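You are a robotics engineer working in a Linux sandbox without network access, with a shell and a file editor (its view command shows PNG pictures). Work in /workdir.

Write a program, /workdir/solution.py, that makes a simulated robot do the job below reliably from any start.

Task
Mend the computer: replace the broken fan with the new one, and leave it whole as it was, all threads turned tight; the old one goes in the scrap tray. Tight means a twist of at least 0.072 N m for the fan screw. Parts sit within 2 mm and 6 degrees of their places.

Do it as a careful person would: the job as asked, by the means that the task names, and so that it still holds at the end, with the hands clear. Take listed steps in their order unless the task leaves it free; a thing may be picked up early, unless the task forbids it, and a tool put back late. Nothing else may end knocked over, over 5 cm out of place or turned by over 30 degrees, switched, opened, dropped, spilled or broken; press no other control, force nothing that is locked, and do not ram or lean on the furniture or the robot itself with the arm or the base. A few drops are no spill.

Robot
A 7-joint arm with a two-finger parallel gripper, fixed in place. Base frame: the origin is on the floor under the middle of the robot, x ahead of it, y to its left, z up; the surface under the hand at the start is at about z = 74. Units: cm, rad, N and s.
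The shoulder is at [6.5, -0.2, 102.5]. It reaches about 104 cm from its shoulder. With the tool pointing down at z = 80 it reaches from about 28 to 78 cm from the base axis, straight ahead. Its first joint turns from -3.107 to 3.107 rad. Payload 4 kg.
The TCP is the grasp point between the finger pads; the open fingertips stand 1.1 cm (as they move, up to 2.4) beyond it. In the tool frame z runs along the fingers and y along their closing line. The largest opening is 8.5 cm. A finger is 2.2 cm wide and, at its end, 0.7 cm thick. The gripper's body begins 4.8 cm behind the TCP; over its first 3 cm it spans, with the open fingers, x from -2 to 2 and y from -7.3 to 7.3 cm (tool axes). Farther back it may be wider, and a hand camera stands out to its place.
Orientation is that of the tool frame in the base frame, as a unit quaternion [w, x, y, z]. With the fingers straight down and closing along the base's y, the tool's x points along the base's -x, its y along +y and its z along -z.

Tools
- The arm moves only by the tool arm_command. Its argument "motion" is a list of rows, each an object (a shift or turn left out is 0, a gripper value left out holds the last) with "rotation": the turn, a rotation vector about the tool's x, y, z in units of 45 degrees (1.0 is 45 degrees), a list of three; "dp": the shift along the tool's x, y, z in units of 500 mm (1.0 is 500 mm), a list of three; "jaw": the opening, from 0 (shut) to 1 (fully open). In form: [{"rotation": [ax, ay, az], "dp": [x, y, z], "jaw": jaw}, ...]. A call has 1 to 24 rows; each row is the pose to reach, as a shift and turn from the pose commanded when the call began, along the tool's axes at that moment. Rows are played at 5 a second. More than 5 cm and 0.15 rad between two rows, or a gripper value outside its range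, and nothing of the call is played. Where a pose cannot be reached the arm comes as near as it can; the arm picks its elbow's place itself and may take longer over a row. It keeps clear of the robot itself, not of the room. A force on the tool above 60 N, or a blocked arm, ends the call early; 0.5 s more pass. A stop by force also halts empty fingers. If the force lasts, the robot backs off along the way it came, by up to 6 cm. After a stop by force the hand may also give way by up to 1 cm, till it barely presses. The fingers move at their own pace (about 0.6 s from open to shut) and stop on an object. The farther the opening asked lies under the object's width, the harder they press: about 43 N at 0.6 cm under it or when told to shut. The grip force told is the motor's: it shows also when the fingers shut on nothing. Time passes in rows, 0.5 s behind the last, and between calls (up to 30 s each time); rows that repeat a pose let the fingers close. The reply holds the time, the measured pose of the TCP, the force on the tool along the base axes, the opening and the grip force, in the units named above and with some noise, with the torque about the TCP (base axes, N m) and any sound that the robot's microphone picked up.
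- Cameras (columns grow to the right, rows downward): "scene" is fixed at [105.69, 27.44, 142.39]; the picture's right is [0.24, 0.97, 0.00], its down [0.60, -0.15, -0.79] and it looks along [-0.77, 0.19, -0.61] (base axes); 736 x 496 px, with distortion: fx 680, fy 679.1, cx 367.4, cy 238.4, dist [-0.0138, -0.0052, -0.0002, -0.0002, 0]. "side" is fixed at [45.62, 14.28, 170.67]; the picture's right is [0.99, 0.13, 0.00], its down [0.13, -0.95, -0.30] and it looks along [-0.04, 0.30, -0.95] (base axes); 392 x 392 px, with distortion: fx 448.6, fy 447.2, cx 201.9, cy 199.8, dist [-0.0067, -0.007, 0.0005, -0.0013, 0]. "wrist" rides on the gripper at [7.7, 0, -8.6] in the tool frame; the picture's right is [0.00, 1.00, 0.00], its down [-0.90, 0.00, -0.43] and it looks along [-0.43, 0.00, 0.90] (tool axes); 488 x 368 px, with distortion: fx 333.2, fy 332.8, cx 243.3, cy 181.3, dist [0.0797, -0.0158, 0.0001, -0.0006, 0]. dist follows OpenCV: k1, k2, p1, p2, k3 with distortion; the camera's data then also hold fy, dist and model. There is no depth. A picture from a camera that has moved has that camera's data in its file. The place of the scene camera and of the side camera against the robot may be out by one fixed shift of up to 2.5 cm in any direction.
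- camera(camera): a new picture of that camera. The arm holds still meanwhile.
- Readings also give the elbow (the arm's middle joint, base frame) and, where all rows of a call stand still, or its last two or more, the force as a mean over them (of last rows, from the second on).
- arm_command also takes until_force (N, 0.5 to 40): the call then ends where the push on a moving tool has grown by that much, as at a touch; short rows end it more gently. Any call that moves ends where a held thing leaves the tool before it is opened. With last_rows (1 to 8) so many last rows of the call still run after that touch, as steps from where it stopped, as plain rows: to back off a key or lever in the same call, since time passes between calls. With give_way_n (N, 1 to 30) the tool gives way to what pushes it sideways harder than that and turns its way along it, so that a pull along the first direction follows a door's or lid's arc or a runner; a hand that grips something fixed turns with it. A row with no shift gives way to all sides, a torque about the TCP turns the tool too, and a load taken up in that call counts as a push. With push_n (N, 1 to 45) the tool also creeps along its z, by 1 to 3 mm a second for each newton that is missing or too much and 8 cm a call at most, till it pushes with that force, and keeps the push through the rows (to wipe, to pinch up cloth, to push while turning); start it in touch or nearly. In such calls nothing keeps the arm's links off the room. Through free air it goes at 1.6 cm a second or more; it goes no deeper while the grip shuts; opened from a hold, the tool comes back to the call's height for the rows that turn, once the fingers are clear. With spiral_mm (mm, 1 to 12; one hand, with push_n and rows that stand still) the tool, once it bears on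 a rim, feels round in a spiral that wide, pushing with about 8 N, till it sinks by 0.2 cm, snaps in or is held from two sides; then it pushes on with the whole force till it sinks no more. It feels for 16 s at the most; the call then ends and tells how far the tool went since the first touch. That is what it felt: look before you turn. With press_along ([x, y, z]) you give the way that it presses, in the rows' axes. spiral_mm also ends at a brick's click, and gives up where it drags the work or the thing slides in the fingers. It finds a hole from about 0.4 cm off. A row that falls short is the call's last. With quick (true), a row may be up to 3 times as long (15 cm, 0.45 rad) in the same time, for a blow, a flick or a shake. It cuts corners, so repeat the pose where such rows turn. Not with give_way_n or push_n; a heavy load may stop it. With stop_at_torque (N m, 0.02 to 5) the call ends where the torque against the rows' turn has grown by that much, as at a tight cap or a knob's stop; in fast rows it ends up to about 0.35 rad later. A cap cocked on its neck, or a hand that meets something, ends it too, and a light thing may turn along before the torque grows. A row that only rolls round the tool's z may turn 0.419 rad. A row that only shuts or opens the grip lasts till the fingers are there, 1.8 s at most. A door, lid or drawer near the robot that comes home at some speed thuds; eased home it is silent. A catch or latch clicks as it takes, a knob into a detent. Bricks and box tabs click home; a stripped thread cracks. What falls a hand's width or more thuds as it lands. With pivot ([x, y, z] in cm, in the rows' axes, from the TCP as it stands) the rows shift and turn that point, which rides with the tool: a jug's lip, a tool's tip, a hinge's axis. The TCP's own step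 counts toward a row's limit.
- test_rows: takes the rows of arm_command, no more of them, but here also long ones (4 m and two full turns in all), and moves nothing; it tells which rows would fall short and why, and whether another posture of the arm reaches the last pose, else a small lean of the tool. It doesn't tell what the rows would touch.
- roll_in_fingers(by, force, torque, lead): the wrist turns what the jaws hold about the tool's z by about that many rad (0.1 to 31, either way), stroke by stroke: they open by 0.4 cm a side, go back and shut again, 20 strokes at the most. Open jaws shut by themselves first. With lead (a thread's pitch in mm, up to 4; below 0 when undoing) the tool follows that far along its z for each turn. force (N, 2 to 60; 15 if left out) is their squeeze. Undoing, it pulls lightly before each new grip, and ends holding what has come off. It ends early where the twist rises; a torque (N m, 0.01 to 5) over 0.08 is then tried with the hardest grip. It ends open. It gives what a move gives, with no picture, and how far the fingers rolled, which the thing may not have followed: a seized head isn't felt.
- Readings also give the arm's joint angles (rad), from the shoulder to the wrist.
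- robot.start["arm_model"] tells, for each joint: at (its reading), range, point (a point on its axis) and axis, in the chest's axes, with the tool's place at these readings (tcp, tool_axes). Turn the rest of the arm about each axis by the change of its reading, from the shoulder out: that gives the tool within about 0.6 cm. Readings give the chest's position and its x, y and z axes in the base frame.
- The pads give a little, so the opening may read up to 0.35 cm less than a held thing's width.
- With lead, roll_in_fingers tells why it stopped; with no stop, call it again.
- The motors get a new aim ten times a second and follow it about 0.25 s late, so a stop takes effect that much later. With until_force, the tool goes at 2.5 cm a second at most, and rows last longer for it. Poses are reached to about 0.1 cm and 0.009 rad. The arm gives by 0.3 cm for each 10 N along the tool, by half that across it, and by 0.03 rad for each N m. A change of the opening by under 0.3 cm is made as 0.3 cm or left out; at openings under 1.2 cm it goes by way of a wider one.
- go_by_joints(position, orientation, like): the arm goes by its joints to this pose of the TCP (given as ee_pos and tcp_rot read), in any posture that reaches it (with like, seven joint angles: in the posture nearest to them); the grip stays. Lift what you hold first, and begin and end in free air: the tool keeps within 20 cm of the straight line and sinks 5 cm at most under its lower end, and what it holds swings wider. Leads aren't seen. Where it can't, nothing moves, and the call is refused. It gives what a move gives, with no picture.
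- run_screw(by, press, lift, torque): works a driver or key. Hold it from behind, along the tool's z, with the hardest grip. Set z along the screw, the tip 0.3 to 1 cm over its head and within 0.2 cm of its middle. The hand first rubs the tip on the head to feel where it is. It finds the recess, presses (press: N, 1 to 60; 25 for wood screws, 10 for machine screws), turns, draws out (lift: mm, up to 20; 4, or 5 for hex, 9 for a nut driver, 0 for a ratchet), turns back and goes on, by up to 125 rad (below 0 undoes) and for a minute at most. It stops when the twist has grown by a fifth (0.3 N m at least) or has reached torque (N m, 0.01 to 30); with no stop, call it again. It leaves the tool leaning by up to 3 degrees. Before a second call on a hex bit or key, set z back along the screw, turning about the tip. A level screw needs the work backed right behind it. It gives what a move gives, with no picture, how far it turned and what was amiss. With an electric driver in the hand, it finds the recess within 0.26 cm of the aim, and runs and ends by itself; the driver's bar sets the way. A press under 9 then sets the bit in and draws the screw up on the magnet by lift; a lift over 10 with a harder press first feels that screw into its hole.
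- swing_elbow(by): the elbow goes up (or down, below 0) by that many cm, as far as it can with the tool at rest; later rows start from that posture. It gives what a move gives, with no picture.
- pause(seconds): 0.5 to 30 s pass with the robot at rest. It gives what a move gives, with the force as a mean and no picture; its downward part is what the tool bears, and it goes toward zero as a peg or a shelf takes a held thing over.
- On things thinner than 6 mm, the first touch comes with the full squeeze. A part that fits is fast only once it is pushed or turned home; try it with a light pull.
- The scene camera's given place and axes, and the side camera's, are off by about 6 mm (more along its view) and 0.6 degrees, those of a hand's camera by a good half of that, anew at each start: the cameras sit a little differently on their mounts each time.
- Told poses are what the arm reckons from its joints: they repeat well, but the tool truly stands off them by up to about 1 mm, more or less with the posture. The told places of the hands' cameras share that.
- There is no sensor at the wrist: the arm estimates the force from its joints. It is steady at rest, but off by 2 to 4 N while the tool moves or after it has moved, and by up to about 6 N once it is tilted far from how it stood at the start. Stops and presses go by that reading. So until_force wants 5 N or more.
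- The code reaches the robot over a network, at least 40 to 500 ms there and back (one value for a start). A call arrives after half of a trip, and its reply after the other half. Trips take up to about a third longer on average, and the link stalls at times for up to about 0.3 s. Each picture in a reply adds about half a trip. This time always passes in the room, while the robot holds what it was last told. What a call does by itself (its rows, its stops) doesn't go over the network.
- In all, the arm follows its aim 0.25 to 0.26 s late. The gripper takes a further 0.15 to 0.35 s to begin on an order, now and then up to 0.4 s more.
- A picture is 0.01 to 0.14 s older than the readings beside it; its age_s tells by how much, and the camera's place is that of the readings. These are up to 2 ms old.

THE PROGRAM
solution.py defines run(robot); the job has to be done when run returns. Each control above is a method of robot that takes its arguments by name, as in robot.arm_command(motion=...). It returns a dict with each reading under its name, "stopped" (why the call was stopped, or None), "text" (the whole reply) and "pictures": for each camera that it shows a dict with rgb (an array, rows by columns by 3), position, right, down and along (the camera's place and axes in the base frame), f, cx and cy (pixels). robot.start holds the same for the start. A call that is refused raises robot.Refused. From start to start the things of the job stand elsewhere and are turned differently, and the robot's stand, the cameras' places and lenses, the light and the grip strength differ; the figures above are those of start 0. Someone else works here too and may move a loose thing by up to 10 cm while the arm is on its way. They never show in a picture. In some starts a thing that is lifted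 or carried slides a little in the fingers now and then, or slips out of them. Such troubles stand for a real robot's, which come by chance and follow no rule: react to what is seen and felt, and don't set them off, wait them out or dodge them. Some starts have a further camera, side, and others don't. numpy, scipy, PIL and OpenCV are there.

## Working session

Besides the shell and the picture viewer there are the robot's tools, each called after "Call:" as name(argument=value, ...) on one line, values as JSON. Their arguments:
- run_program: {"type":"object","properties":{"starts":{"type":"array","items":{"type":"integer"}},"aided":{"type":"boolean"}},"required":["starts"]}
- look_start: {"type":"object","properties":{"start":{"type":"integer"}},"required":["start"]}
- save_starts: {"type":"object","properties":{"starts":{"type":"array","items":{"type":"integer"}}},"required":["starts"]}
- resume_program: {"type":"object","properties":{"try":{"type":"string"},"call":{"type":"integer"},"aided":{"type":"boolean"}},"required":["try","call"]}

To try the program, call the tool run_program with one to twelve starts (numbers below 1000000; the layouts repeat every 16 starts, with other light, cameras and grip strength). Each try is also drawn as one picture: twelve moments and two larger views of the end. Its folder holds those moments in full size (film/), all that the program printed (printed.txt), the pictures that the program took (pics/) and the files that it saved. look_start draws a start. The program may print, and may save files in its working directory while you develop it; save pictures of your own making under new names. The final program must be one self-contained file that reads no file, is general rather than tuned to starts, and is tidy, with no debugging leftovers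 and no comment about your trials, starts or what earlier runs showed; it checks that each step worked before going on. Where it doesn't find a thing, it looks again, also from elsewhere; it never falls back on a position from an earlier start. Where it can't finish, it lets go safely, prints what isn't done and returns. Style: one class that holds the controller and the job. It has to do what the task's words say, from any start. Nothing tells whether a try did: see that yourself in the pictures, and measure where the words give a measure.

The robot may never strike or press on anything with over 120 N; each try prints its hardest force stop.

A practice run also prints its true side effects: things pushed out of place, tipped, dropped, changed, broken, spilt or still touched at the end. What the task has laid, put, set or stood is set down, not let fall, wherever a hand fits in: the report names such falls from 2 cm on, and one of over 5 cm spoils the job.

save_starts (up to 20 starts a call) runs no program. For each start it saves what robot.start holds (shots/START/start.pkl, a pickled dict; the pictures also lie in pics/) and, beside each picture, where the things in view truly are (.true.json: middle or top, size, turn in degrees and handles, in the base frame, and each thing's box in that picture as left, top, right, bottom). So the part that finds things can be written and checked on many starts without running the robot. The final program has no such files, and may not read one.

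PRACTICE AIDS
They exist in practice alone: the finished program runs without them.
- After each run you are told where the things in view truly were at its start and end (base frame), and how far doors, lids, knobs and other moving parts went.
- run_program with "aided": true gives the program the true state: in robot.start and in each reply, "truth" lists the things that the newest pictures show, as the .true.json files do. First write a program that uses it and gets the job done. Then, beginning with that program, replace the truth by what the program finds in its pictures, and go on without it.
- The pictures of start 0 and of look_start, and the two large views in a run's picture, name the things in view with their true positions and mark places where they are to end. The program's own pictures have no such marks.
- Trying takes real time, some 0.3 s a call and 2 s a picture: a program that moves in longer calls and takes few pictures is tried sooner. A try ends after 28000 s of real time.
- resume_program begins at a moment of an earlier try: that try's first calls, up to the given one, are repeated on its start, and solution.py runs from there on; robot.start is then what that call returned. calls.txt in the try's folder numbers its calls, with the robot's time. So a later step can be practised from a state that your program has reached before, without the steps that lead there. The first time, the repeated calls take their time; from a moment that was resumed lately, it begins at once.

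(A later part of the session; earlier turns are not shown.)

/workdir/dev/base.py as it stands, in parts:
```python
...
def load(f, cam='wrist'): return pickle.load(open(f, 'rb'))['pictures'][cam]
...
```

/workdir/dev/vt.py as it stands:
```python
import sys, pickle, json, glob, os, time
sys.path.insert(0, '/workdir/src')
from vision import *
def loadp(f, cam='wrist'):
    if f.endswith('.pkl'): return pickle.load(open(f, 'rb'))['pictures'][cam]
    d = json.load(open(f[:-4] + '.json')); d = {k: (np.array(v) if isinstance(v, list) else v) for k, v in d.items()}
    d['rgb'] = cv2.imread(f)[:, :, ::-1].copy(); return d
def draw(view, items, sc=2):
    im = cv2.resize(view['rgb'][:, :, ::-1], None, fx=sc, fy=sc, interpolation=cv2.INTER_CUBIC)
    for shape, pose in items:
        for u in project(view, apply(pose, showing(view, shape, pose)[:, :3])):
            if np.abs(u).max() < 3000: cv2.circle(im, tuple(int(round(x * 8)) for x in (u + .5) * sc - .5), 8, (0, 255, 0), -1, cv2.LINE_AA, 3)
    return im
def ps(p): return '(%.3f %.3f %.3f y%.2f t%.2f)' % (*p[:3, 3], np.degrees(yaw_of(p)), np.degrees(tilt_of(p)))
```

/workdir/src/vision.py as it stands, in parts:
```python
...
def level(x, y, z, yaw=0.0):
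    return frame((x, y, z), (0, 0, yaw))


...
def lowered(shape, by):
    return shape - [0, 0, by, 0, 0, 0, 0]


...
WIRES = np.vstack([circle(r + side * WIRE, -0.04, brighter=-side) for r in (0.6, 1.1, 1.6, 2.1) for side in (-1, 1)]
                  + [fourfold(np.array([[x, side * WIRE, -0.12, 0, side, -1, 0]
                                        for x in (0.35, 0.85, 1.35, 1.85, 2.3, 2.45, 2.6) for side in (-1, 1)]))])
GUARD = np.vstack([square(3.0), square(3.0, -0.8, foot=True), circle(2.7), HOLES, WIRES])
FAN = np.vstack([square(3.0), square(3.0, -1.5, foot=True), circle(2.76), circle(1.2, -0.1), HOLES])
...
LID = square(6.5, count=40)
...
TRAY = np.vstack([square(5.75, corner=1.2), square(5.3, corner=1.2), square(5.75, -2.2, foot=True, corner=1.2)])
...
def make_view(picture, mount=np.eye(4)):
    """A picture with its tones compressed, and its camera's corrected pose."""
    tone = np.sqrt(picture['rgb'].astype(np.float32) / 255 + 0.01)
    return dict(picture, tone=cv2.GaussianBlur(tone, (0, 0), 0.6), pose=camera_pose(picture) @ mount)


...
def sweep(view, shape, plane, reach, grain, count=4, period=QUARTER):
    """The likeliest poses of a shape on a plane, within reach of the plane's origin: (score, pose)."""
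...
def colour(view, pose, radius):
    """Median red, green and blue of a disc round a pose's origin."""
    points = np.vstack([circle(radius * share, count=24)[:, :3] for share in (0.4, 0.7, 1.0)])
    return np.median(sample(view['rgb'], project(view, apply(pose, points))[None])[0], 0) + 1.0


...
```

View /workdir/tmp/a.png

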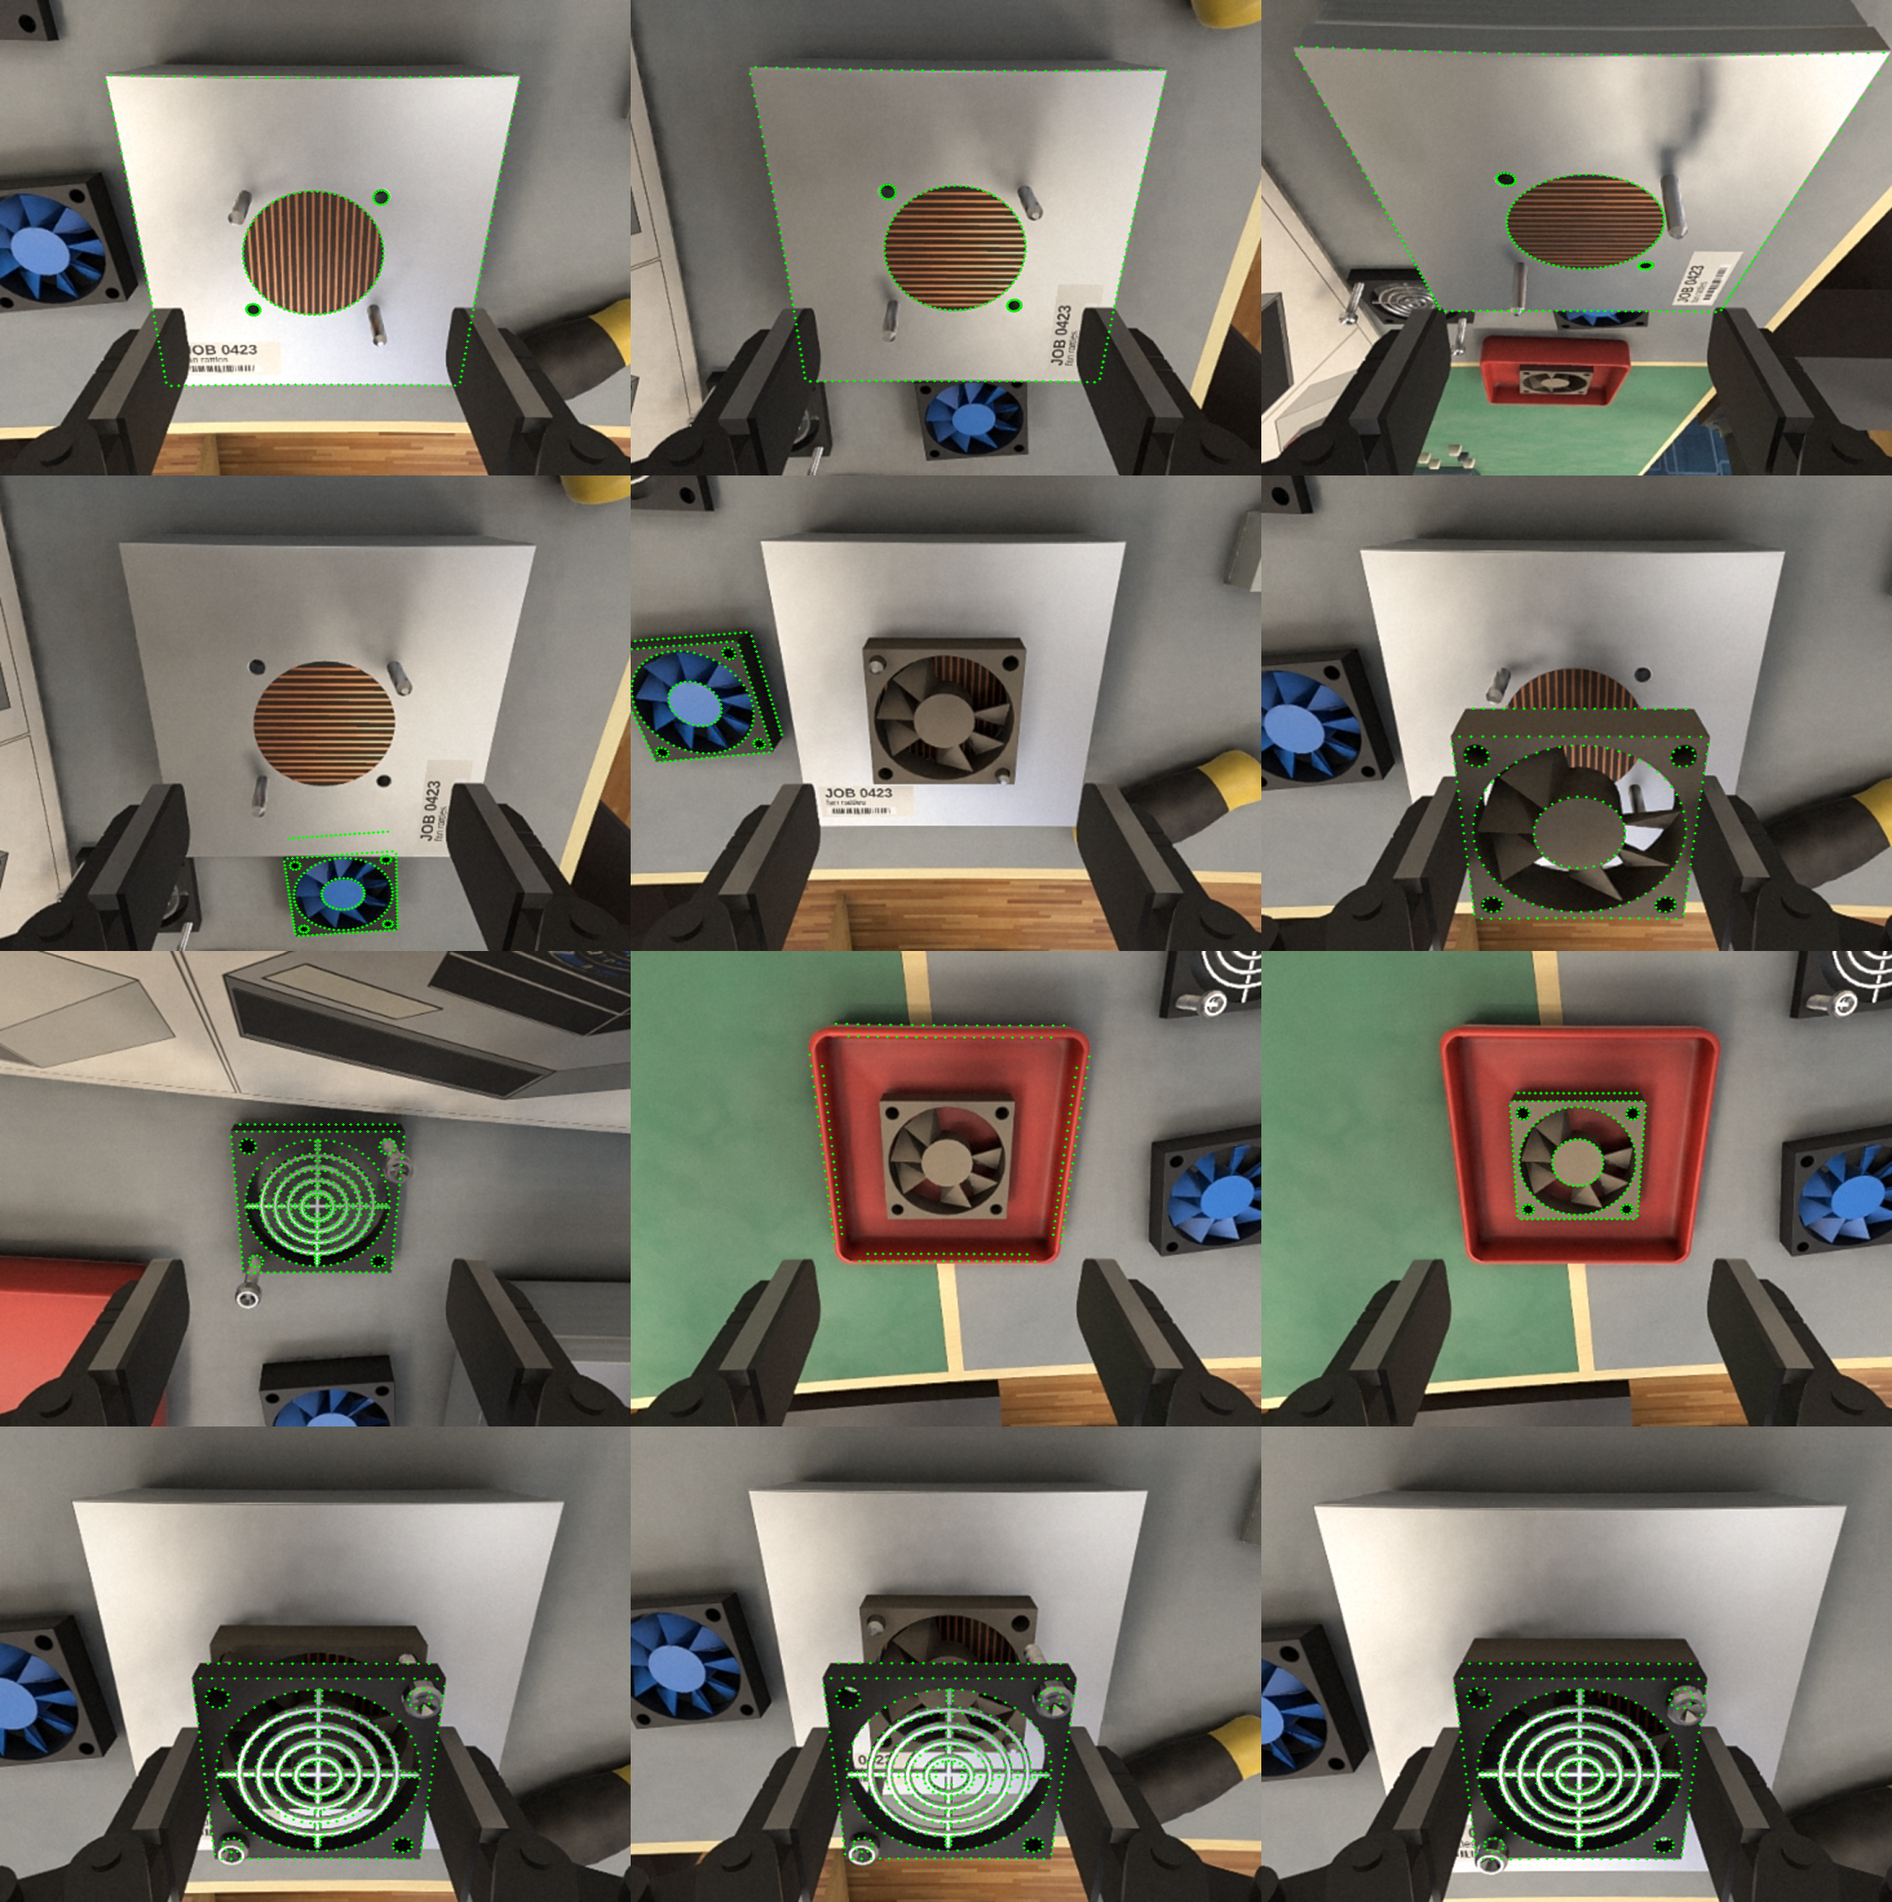

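Call:
save_starts(starts=[16,17,18,19,20,21,22,23,24,25,26,27,28,29,30,31,32,33,34,35])

```text
shots/16: start.pkl, pics/000_scene.true.json, pics/000_wrist.true.json, pics/000_side.true.json
shots/17: start.pkl, pics/000_scene.true.json, pics/000_wrist.true.json, pics/000_side.true.json
shots/18: start.pkl, pics/000_scene.true.json, pics/000_wrist.true.json, pics/000_side.true.json
shots/19: start.pkl, pics/000_scene.true.json, pics/000_wrist.true.json, pics/000_side.true.json
shots/20: start.pkl, pics/000_scene.true.json, pics/000_wrist.true.json, pics/000_side.true.json
shots/21: start.pkl, pics/000_scene.true.json, pics/000_wrist.true.json, pics/000_side.true.json
shots/22: start.pkl, pics/000_scene.true.json, pics/000_wrist.true.json, pics/000_side.true.json
shots/23: start.pkl, pics/000_scene.true.json, pics/000_wrist.true.json, pics/000_side.true.json
shots/24: start.pkl, pics/000_scene.true.json, pics/000_wrist.true.json, pics/000_side.true.json
shots/25: start.pkl, pics/000_scene.true.json, pics/000_wrist.true.json, pics/000_side.true.json
shots/26: start.pkl, pics/000_scene.true.json, pics/000_wrist.true.json, pics/000_side.true.json
shots/27: start.pkl, pics/000_scene.true.json, pics/000_wrist.true.json, pics/000_side.true.json
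shots/28: start.pkl, pics/000_scene.true.json, pics/000_wrist.true.json, pics/000_side.true.json
shots/29: start.pkl, pics/000_scene.true.json, pics/000_wrist.true.json, pics/000_side.true.json
shots/30: start.pkl, pics/000_scene.true.json, pics/000_wrist.true.json, pics/000_side.true.json
shots/31: start.pkl, pics/000_scene.true.json, pics/000_wrist.true.json, pics/000_side.true.json
shots/32: start.pkl, pics/000_scene.true.json, pics/000_wrist.true.json, pics/000_side.true.json
shots/33: start.pkl, pics/000_scene.true.json, pics/000_wrist.true.json, pics/000_side.true.json
shots/34: start.pkl, pics/000_scene.true.json, pics/000_wrist.true.json, pics/000_side.true.json
shots/35: start.pkl, pics/000_scene.true.json, pics/000_wrist.true.json, pics/000_side.true.json
```

Call:
save_starts(starts=[36,37,38,39,40,41,42,43,44,45,46,47,48,49,50,51,52,53,54,55])

```text
shots/36: start.pkl, pics/000_scene.true.json, pics/000_wrist.true.json, pics/000_side.true.json
shots/37: start.pkl, pics/000_scene.true.json, pics/000_wrist.true.json, pics/000_side.true.json
shots/38: start.pkl, pics/000_scene.true.json, pics/000_wrist.true.json, pics/000_side.true.json
shots/39: start.pkl, pics/000_scene.true.json, pics/000_wrist.true.json, pics/000_side.true.json
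shots/40: start.pkl, pics/000_scene.true.json, pics/000_wrist.true.json, pics/000_side.true.json
shots/41: start.pkl, pics/000_scene.true.json, pics/000_wrist.true.json, pics/000_side.true.json
shots/42: start.pkl, pics/000_scene.true.json, pics/000_wrist.true.json, pics/000_side.true.json
shots/43: start.pkl, pics/000_scene.true.json, pics/000_wrist.true.json, pics/000_side.true.json
shots/44: start.pkl, pics/000_scene.true.json, pics/000_wrist.true.json, pics/000_side.true.json
shots/45: start.pkl, pics/000_scene.true.json, pics/000_wrist.true.json, pics/000_side.true.json
shots/46: start.pkl, pics/000_scene.true.json, pics/000_wrist.true.json, pics/000_side.true.json
shots/47: start.pkl, pics/000_scene.true.json, pics/000_wrist.true.json, pics/000_side.true.json
shots/48: start.pkl, pics/000_scene.true.json, pics/000_wrist.true.json, pics/000_side.true.json
shots/49: start.pkl, pics/000_scene.true.json, pics/000_wrist.true.json, pics/000_side.true.json
shots/50: start.pkl, pics/000_scene.true.json, pics/000_wrist.true.json, pics/000_side.true.json
shots/51: start.pkl, pics/000_scene.true.json, pics/000_wrist.true.json, pics/000_side.true.json
shots/52: start.pkl, pics/000_scene.true.json, pics/000_wrist.true.json, pics/000_side.true.json
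shots/53: start.pkl, pics/000_scene.true.json, pics/000_wrist.true.json, pics/000_side.true.json
shots/54: start.pkl, pics/000_scene.true.json, pics/000_wrist.true.json, pics/000_side.true.json
shots/55: start.pkl, pics/000_scene.true.json, pics/000_wrist.true.json, pics/000_side.true.json
```

Call:
save_starts(starts=[56,57,58,59,60,61,62,63,64,65,66,67,68,69,70,71,72,73,74,75])

```text
shots/56: start.pkl, pics/000_scene.true.json, pics/000_wrist.true.json, pics/000_side.true.json
shots/57: start.pkl, pics/000_scene.true.json, pics/000_wrist.true.json, pics/000_side.true.json
shots/58: start.pkl, pics/000_scene.true.json, pics/000_wrist.true.json, pics/000_side.true.json
shots/59: start.pkl, pics/000_scene.true.json, pics/000_wrist.true.json, pics/000_side.true.json
shots/60: start.pkl, pics/000_scene.true.json, pics/000_wrist.true.json, pics/000_side.true.json
shots/61: start.pkl, pics/000_scene.true.json, pics/000_wrist.true.json, pics/000_side.true.json
shots/62: start.pkl, pics/000_scene.true.json, pics/000_wrist.true.json, pics/000_side.true.json
shots/63: start.pkl, pics/000_scene.true.json, pics/000_wrist.true.json, pics/000_side.true.json
shots/64: start.pkl, pics/000_scene.true.json, pics/000_wrist.true.json, pics/000_side.true.json
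shots/65: start.pkl, pics/000_scene.true.json, pics/000_wrist.true.json, pics/000_side.true.json
shots/66: start.pkl, pics/000_scene.true.json, pics/000_wrist.true.json, pics/000_side.true.json
shots/67: start.pkl, pics/000_scene.true.json, pics/000_wrist.true.json, pics/000_side.true.json
shots/68: start.pkl, pics/000_scene.true.json, pics/000_wrist.true.json, pics/000_side.true.json
shots/69: start.pkl, pics/000_scene.true.json, pics/000_wrist.true.json, pics/000_side.true.json
shots/70: start.pkl, pics/000_scene.true.json, pics/000_wrist.true.json, pics/000_side.true.json
shots/71: start.pkl, pics/000_scene.true.json, pics/000_wrist.true.json, pics/000_side.true.json
shots/72: start.pkl, pics/000_scene.true.json, pics/000_wrist.true.json, pics/000_side.true.json
shots/73: start.pkl, pics/000_scene.true.json, pics/000_wrist.true.json, pics/000_side.true.json
shots/74: start.pkl, pics/000_scene.true.json, pics/000_wrist.true.json, pics/000_side.true.json
shots/75: start.pkl, pics/000_scene.true.json, pics/000_wrist.true.json, pics/000_side.true.json
```

```bash
cd /workdir; cat > dev/t4.py <<'E'
from vt import *
T = {}
for s in range(76):
    for f in glob.glob(f'shots/{s}/pics/*.true.json'):
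        for x in json.load(open(f))['things']:
            if 'centre' in x or 'top' in x: T.setdefault(s % 16, {})[x['name']] = (x.get('centre') or x['top'])[:2], x['yaw']
pickle.dump(T, open('tmp/T.pkl', 'wb'))
for l in range(16): print(l, {k[-6:]: v for k, v in T[l].items() if k in ('finger guard', 'scrap tray', 'new fan', 'leaflet')})
COMP = np.vstack([GUARD[:len(GUARD) - len(WIRES)], WIRES[::3], lowered(LID, 2.3)])
for s in range(0, 76):
    v = make_view(pickle.load(open(f'shots/{s}/start.pkl', 'rb'))['pictures']['scene'])
    out = '%2d' % s
    for name, shape, z in (('finger guard', COMP, 80.7), ('new fan', FAN, 75.5), ('scrap tray', TRAY, 76.2)):
        c = sweep(v, shape, level(35, 40, z), 45, 0.2, count=8)
        d = [np.linalg.norm(p[:2, 3] - T[s % 16][name][0]) for _, p in c]
        k = int(np.argmin(d)); k = [i for i in range(8) if d[i] < 4.5]; k = k[0] if k else None
        wrong = max([sc for (sc, _), dd in zip(c, d) if dd > 4.5] + [0])
        if k is None: out += ' | MISSED'; continue
        col = colour(v, c[k][1], 1.0)
        out += ' | %d %.2f/%.2f d%.1f %s' % (k, c[k][0], wrong, d[k], np.round(col / col.sum(), 2))
    print(out)
E
time python dev/t4.py
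```

```text
0 {'ew fan': ([31.6, 34.4], -76.0), ' guard': ([55.0, 42.9], 0.0), 'p tray': ([37.5, 57.7], -18.0)}
1 {'ew fan': ([23.9, 44.5], -155.0), ' guard': ([45.0, 47.9], 0.0), 'p tray': ([39.0, 62.6], 0.0)}
2 {'ew fan': ([27.7, 36.4], -85.0), ' guard': ([40.0, 37.9], 0.0), 'p tray': ([14.2, 39.8], 175.0), 'eaflet': ([32.0, 60.9], -5.0)}
3 {'ew fan': ([27.0, 31.4], -58.0), ' guard': ([40.0, 37.9], 0.0), 'p tray': ([13.7, 35.8], 177.0), 'eaflet': ([45.9, 62.5], -2.0)}
4 {'ew fan': ([25.6, 40.8], -90.0), ' guard': ([50.0, 42.9], 0.0), 'p tray': ([33.2, 52.7], 19.0), 'eaflet': ([36.7, 74.8], 5.0)}
5 {'ew fan': ([19.1, 50.9], -85.0), ' guard': ([45.0, 42.9], 0.0), 'p tray': ([30.3, 54.6], -7.0)}
6 {'ew fan': ([33.1, 40.0], 107.0), ' guard': ([45.0, 37.9], 0.0), 'p tray': ([19.8, 42.7], 91.0), 'eaflet': ([43.6, 66.2], -4.0)}
7 {'ew fan': ([33.1, 38.4], -80.0), ' guard': ([55.0, 42.9], 0.0), 'p tray': ([37.3, 50.6], -18.0)}
8 {'ew fan': ([26.6, 44.3], 38.0), ' guard': ([50.0, 52.9], 0.0), 'p tray': ([28.8, 64.0], -5.0)}
9 {'ew fan': ([29.5, 37.2], -95.0), ' guard': ([50.0, 42.9], 0.0), 'p tray': ([29.3, 52.0], -6.0)}
10 {'ew fan': ([30.4, 29.8], 25.0), ' guard': ([45.0, 37.9], 0.0), 'p tray': ([25.4, 47.5], -82.0)}
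11 {'ew fan': ([26.5, 38.2], 108.0), ' guard': ([40.0, 47.9], 0.0), 'p tray': ([24.0, 56.5], -24.0)}
12 {'ew fan': ([25.0, 35.6], 178.0), ' guard': ([45.0, 42.9], 0.0), 'p tray': ([26.0, 51.5], -27.0)}
13 {'ew fan': ([39.6, 40.0], -134.0), ' guard': ([55.0, 47.9], 0.0), 'p tray': ([36.2, 52.5], 82.0)}
14 {'ew fan': ([27.6, 33.3], 21.0), ' guard': ([45.0, 37.9], 0.0), 'p tray': ([28.3, 46.7], -13.0)}
15 {'ew fan': ([23.5, 30.4], -105.0), ' guard': ([45.0, 37.9], 0.0), 'p tray': ([24.4, 43.6], 7.0), 'eaflet': ([40.2, 73.1], 19.0)}
 0 | 0 0.48/0.22 d0.3 [0.34 0.33 0.33] | 0 0.61/0.39 d0.6 [0.14 0.3  0.56] | 0 0.71/0.43 d0.5 [0.61 0.2  0.19]
 1 | 0 0.50/0.25 d1.7 [0.32 0.35 0.33] | 0 0.62/0.38 d1.7 [0.13 0.31 0.56] | 0 0.67/0.43 d2.4 [0.6  0.21 0.19]
 2 | 0 0.50/0.24 d2.9 [0.36 0.34 0.31] | 0 0.60/0.45 d2.9 [0.17 0.31 0.52] | 0 0.75/0.48 d3.4 [0.62 0.21 0.17]
 3 | 0 0.36/0.24 d1.1 [0.35 0.34 0.31] | 0 0.62/0.31 d1.1 [0.15 0.31 0.54] | 0 0.45/0.42 d1.5 [0.62 0.2  0.17]
 4 | 0 0.46/0.25 d0.4 [0.36 0.34 0.31] | 0 0.63/0.37 d0.4 [0.16 0.31 0.53] | 0 0.60/0.46 d1.0 [0.61 0.21 0.18]
 5 | 0 0.48/0.25 d3.2 [0.33 0.34 0.33] | 0 0.59/0.40 d4.0 [0.14 0.32 0.54] | 0 0.73/0.62 d3.7 [0.59 0.22 0.19]
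 6 | 0 0.51/0.22 d1.3 [0.36 0.34 0.3 ] | 0 0.64/0.39 d1.4 [0.15 0.31 0.54] | 0 0.66/0.43 d1.7 [0.61 0.21 0.18]
 7 | 0 0.45/0.24 d1.2 [0.31 0.33 0.36] | 0 0.59/0.38 d1.4 [0.12 0.3  0.58] | 0 0.69/0.43 d1.4 [0.58 0.21 0.21]
 8 | 0 0.43/0.22 d1.7 [0.33 0.33 0.34] | 0 0.64/0.40 d1.5 [0.15 0.31 0.54] | 0 0.66/0.52 d2.0 [0.6  0.21 0.19]
 9 | 0 0.53/0.25 d1.8 [0.36 0.34 0.3 ] | 0 0.67/0.45 d1.9 [0.17 0.32 0.51] | 0 0.73/0.47 d2.5 [0.62 0.21 0.17]
10 | 0 0.39/0.23 d2.0 [0.33 0.33 0.34] | 0 0.62/0.34 d2.2 [0.13 0.3  0.57] | 0 0.61/0.53 d2.6 [0.61 0.2  0.19]
11 | 0 0.51/0.24 d1.1 [0.32 0.33 0.34] | 0 0.64/0.42 d0.8 [0.14 0.31 0.55] | 0 0.75/0.47 d1.5 [0.59 0.21 0.2 ]
12 | 0 0.42/0.33 d1.1 [0.35 0.33 0.32] | 0 0.67/0.36 d1.4 [0.14 0.31 0.54] | 0 0.65/0.47 d1.5 [0.63 0.2  0.17]
13 | 0 0.45/0.24 d3.5 [0.33 0.33 0.33] | 0 0.67/0.33 d3.6 [0.14 0.31 0.55] | 0 0.70/0.67 d4.1 [0.59 0.22 0.2 ]
14 | 0 0.49/0.25 d1.5 [0.33 0.33 0.34] | 0 0.65/0.42 d1.4 [0.15 0.31 0.54] | 0 0.72/0.44 d1.8 [0.58 0.22 0.2 ]
15 | 0 0.45/0.30 d1.9 [0.34 0.34 0.32] | 0 0.60/0.43 d2.7 [0.16 0.31 0.53] | 0 0.71/0.61 d2.6 [0.6  0.21 0.18]
16 | 0 0.51/0.24 d1.6 [0.34 0.33 0.33] | 0 0.59/0.43 d1.3 [0.14 0.3  0.55] | 0 0.70/0.45 d1.9 [0.62 0.2  0.18]
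17 | 0 0.51/0.26 d0.9 [0.35 0.34 0.31] | 0 0.62/0.41 d1.3 [0.15 0.32 0.52] | 0 0.65/0.44 d0.8 [0.61 0.21 0.18]
18 | 0 0.53/0.24 d1.3 [0.34 0.34 0.32] | 0 0.63/0.38 d1.2 [0.14 0.31 0.55] | 0 0.68/0.46 d1.0 [0.61 0.21 0.19]
19 | 0 0.58/0.26 d1.3 [0.36 0.33 0.31] | 0 0.63/0.50 d1.2 [0.16 0.31 0.53] | 0 0.74/0.49 d1.0 [0.61 0.21 0.18]
20 | 0 0.51/0.22 d1.2 [0.34 0.34 0.32] | 0 0.60/0.38 d1.8 [0.14 0.31 0.55] | 0 0.69/0.44 d1.8 [0.61 0.21 0.19]
21 | 0 0.47/0.22 d0.8 [0.32 0.34 0.34] | 0 0.63/0.36 d0.9 [0.14 0.3  0.56] | 0 0.64/0.47 d0.5 [0.57 0.22 0.21]
22 | 0 0.58/0.26 d1.0 [0.35 0.33 0.32] | 0 0.60/0.48 d0.7 [0.16 0.3  0.54] | 0 0.76/0.46 d0.4 [0.6  0.21 0.19]
23 | 0 0.43/0.28 d1.8 [0.34 0.33 0.33] | 0 0.59/0.34 d1.9 [0.14 0.31 0.55] | 0 0.65/0.42 d1.7 [0.62 0.2  0.18]
24 | 0 0.39/0.25 d1.8 [0.33 0.33 0.34] | 0 0.59/0.42 d2.0 [0.15 0.31 0.55] | 0 0.69/0.65 d2.6 [0.6  0.21 0.19]
25 | 0 0.51/0.27 d2.1 [0.35 0.34 0.31] | 0 0.67/0.39 d2.5 [0.16 0.32 0.52] | 0 0.75/0.50 d2.8 [0.61 0.21 0.18]
26 | 0 0.44/0.24 d1.4 [0.35 0.34 0.31] | 0 0.61/0.43 d1.8 [0.17 0.31 0.51] | 0 0.70/0.41 d2.0 [0.62 0.21 0.17]
27 | 0 0.57/0.27 d0.9 [0.34 0.34 0.32] | 0 0.63/0.43 d0.3 [0.18 0.31 0.51] | 0 0.74/0.50 d1.1 [0.59 0.22 0.19]
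28 | 0 0.38/0.31 d1.8 [0.34 0.34 0.32] | 0 0.62/0.38 d2.4 [0.15 0.31 0.54] | 0 0.69/0.46 d2.7 [0.61 0.21 0.18]
29 | 0 0.48/0.23 d2.0 [0.32 0.34 0.34] | 0 0.60/0.44 d2.6 [0.13 0.31 0.56] | 0 0.73/0.47 d3.0 [0.58 0.22 0.2 ]
30 | 0 0.43/0.23 d2.8 [0.33 0.34 0.32] | 0 0.60/0.46 d3.6 [0.16 0.32 0.52] | 0 0.74/0.64 d3.7 [0.59 0.22 0.19]
31 | 0 0.54/0.30 d0.8 [0.34 0.33 0.33] | 0 0.68/0.45 d1.3 [0.17 0.3  0.52] | 0 0.73/0.49 d1.2 [0.56 0.22 0.21]
32 | 0 0.52/0.21 d1.0 [0.35 0.34 0.31] | 0 0.62/0.39 d0.8 [0.16 0.31 0.53] | 0 0.70/0.46 d0.9 [0.62 0.21 0.17]
33 | 0 0.50/0.27 d1.8 [0.34 0.34 0.32] | 0 0.66/0.43 d2.3 [0.14 0.32 0.54] | 0 0.69/0.42 d2.6 [0.6  0.21 0.18]
34 | 0 0.49/0.21 d1.2 [0.34 0.34 0.32] | 0 0.60/0.43 d1.5 [0.15 0.31 0.55] | 0 0.66/0.44 d2.2 [0.62 0.2  0.18]
35 | 0 0.51/0.23 d2.0 [0.35 0.35 0.3 ] | 0 0.67/0.40 d2.2 [0.16 0.32 0.52] | 0 0.69/0.47 d2.7 [0.62 0.21 0.17]
36 | 0 0.45/0.23 d1.7 [0.34 0.34 0.32] | 0 0.62/0.39 d1.8 [0.14 0.31 0.55] | 0 0.68/0.44 d1.9 [0.6  0.21 0.19]
37 | 0 0.42/0.24 d1.6 [0.35 0.34 0.32] | 0 0.56/0.41 d2.7 [0.15 0.31 0.54] | 0 0.65/0.45 d2.8 [0.63 0.2  0.17]
38 | 0 0.53/0.24 d0.4 [0.34 0.34 0.32] | 0 0.62/0.37 d0.4 [0.15 0.31 0.54] | 0 0.67/0.51 d0.5 [0.58 0.22 0.2 ]
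39 | 0 0.57/0.25 d0.5 [0.35 0.34 0.31] | 0 0.64/0.45 d0.2 [0.16 0.31 0.53] | 0 0.71/0.48 d0.4 [0.6  0.21 0.18]
40 | 0 0.47/0.24 d2.8 [0.34 0.34 0.32] | 0 0.60/0.41 d3.4 [0.15 0.32 0.53] | 0 0.74/0.64 d3.3 [0.62 0.21 0.17]
41 | 0 0.44/0.28 d0.9 [0.34 0.34 0.32] | 0 0.66/0.39 d0.9 [0.13 0.31 0.56] | 0 0.66/0.42 d1.3 [0.61 0.2  0.18]
42 | 0 0.51/0.24 d1.2 [0.36 0.34 0.31] | 0 0.65/0.43 d1.5 [0.19 0.31 0.5 ] | 0 0.73/0.51 d1.8 [0.62 0.21 0.17]
43 | 0 0.47/0.26 d4.3 [0.33 0.33 0.33] | 0 0.63/0.37 d3.7 [0.19 0.3  0.51] | 0 0.70/0.53 d4.3 [0.58 0.22 0.2 ]
44 | 0 0.45/0.33 d1.8 [0.35 0.34 0.32] | 0 0.65/0.38 d2.0 [0.14 0.31 0.55] | 0 0.64/0.47 d2.2 [0.63 0.2  0.17]
45 | 0 0.54/0.29 d0.8 [0.35 0.33 0.32] | 0 0.61/0.43 d1.3 [0.15 0.31 0.55] | 0 0.72/0.49 d1.3 [0.58 0.22 0.2 ]
46 | 0 0.41/0.22 d2.7 [0.34 0.34 0.32] | 0 0.60/0.40 d3.2 [0.15 0.31 0.54] | 0 0.72/0.62 d3.7 [0.61 0.21 0.18]
47 | 0 0.46/0.29 d2.6 [0.33 0.34 0.33] | 0 0.64/0.41 d3.4 [0.15 0.31 0.54] | 0 0.71/0.60 d3.4 [0.58 0.22 0.2 ]
48 | 0 0.50/0.23 d2.3 [0.34 0.34 0.32] | 0 0.61/0.41 d2.9 [0.15 0.31 0.54] | 0 0.71/0.62 d3.2 [0.62 0.21 0.18]
49 | 0 0.49/0.25 d2.1 [0.36 0.34 0.3 ] | 0 0.59/0.36 d2.0 [0.14 0.31 0.55] | 0 0.62/0.42 d2.4 [0.64 0.2  0.17]
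50 | 0 0.52/0.20 d1.0 [0.36 0.34 0.31] | 0 0.68/0.38 d1.0 [0.16 0.31 0.53] | 0 0.68/0.46 d0.7 [0.63 0.2  0.17]
51 | 0 0.52/0.20 d0.1 [0.34 0.34 0.32] | 0 0.66/0.46 d0.4 [0.17 0.31 0.52] | 0 0.75/0.57 d0.7 [0.61 0.21 0.18]
52 | 0 0.46/0.23 d2.1 [0.32 0.35 0.34] | 0 0.63/0.40 d2.9 [0.13 0.31 0.56] | 0 0.70/0.46 d3.1 [0.57 0.22 0.21]
53 | 0 0.55/0.24 d1.7 [0.31 0.34 0.35] | 0 0.61/0.39 d1.7 [0.14 0.3  0.56] | 0 0.63/0.46 d2.1 [0.58 0.21 0.21]
54 | 0 0.41/0.22 d2.8 [0.33 0.34 0.33] | 0 0.51/0.39 d3.0 [0.13 0.31 0.56] | 0 0.68/0.54 d3.9 [0.59 0.22 0.19]
55 | 0 0.43/0.24 d2.1 [0.34 0.33 0.33] | 0 0.63/0.39 d2.4 [0.13 0.31 0.56] | 0 0.68/0.35 d2.3 [0.61 0.21 0.18]
56 | 0 0.49/0.22 d0.9 [0.33 0.34 0.33] | 0 0.60/0.40 d1.2 [0.14 0.31 0.55] | 0 0.72/0.50 d1.4 [0.6  0.21 0.19]
57 | 0 0.49/0.27 d0.5 [0.36 0.34 0.3 ] | 0 0.62/0.40 d0.6 [0.16 0.31 0.53] | 0 0.67/0.48 d0.5 [0.62 0.21 0.17]
58 | 0 0.44/0.26 d3.4 [0.33 0.34 0.34] | 0 0.60/0.40 d3.9 [0.15 0.31 0.55] | 0 0.67/0.61 d4.1 [0.6  0.21 0.19]
59 | 0 0.59/0.22 d0.9 [0.33 0.34 0.34] | 0 0.62/0.47 d0.4 [0.2  0.32 0.49] | 0 0.74/0.46 d1.1 [0.57 0.22 0.21]
60 | 0 0.48/0.23 d0.9 [0.34 0.34 0.31] | 0 0.50/0.37 d1.2 [0.15 0.31 0.53] | 0 0.69/0.45 d1.0 [0.61 0.21 0.18]
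61 | 0 0.48/0.21 d1.1 [0.33 0.34 0.32] | 0 0.60/0.39 d1.6 [0.13 0.31 0.56] | 0 0.66/0.42 d1.5 [0.6  0.21 0.19]
62 | 0 0.60/0.23 d1.4 [0.35 0.34 0.31] | 0 0.63/0.44 d1.4 [0.17 0.31 0.52] | 0 0.72/0.58 d1.3 [0.62 0.21 0.18]
63 | 0 0.52/0.33 d0.9 [0.37 0.34 0.29] | 0 0.64/0.42 d1.2 [0.19 0.31 0.5 ] | 0 0.69/0.47 d0.6 [0.6  0.22 0.18]
64 | 0 0.51/0.23 d1.6 [0.32 0.34 0.34] | 0 0.62/0.42 d1.5 [0.12 0.31 0.57] | 0 0.71/0.39 d1.9 [0.6  0.21 0.19]
65 | 0 0.53/0.26 d1.6 [0.39 0.33 0.28] | 0 0.67/0.44 d1.7 [0.19 0.31 0.5 ] | 0 0.72/0.46 d2.1 [0.63 0.2  0.16]
66 | 0 0.46/0.22 d1.3 [0.34 0.34 0.32] | 0 0.58/0.38 d1.0 [0.14 0.31 0.55] | 0 0.70/0.41 d1.4 [0.63 0.2  0.17]
67 | 0 0.54/0.25 d2.2 [0.36 0.34 0.31] | 0 0.63/0.45 d2.3 [0.17 0.3  0.53] | 0 0.72/0.48 d2.6 [0.62 0.21 0.18]
68 | 0 0.45/0.23 d2.2 [0.33 0.34 0.33] | 0 0.67/0.41 d2.0 [0.14 0.31 0.54] | 0 0.68/0.36 d2.4 [0.59 0.22 0.19]
69 | 0 0.50/0.23 d1.5 [0.35 0.34 0.31] | 0 0.61/0.40 d1.9 [0.15 0.31 0.54] | 0 0.68/0.42 d1.7 [0.61 0.21 0.18]
70 | 0 0.49/0.23 d1.4 [0.32 0.34 0.34] | 0 0.59/0.39 d1.5 [0.14 0.3  0.56] | 0 0.61/0.45 d1.6 [0.58 0.22 0.2 ]
71 | 0 0.54/0.25 d0.8 [0.36 0.34 0.3 ] | 0 0.62/0.40 d0.7 [0.16 0.32 0.53] | 0 0.68/0.46 d0.7 [0.62 0.21 0.17]
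72 | 0 0.43/0.22 d2.6 [0.32 0.34 0.34] | 0 0.61/0.34 d2.6 [0.14 0.31 0.55] | 0 0.69/0.60 d3.2 [0.59 0.22 0.2 ]
73 | 0 0.48/0.25 d0.8 [0.34 0.34 0.31] | 0 0.65/0.46 d1.5 [0.14 0.31 0.55] | 0 0.69/0.45 d1.5 [0.63 0.2  0.17]
74 | 0 0.42/0.23 d2.9 [0.33 0.34 0.33] | 0 0.59/0.38 d3.3 [0.15 0.31 0.54] | 0 0.65/0.60 d3.2 [0.62 0.2  0.18]
75 | 0 0.50/0.22 d2.1 [0.33 0.34 0.33] | 0 0.60/0.43 d2.3 [0.14 0.31 0.55] | 0 0.74/0.43 d2.8 [0.61 0.21 0.19]
real	3m18.474s
user	3m11.679s
sys	0m8.884s
```

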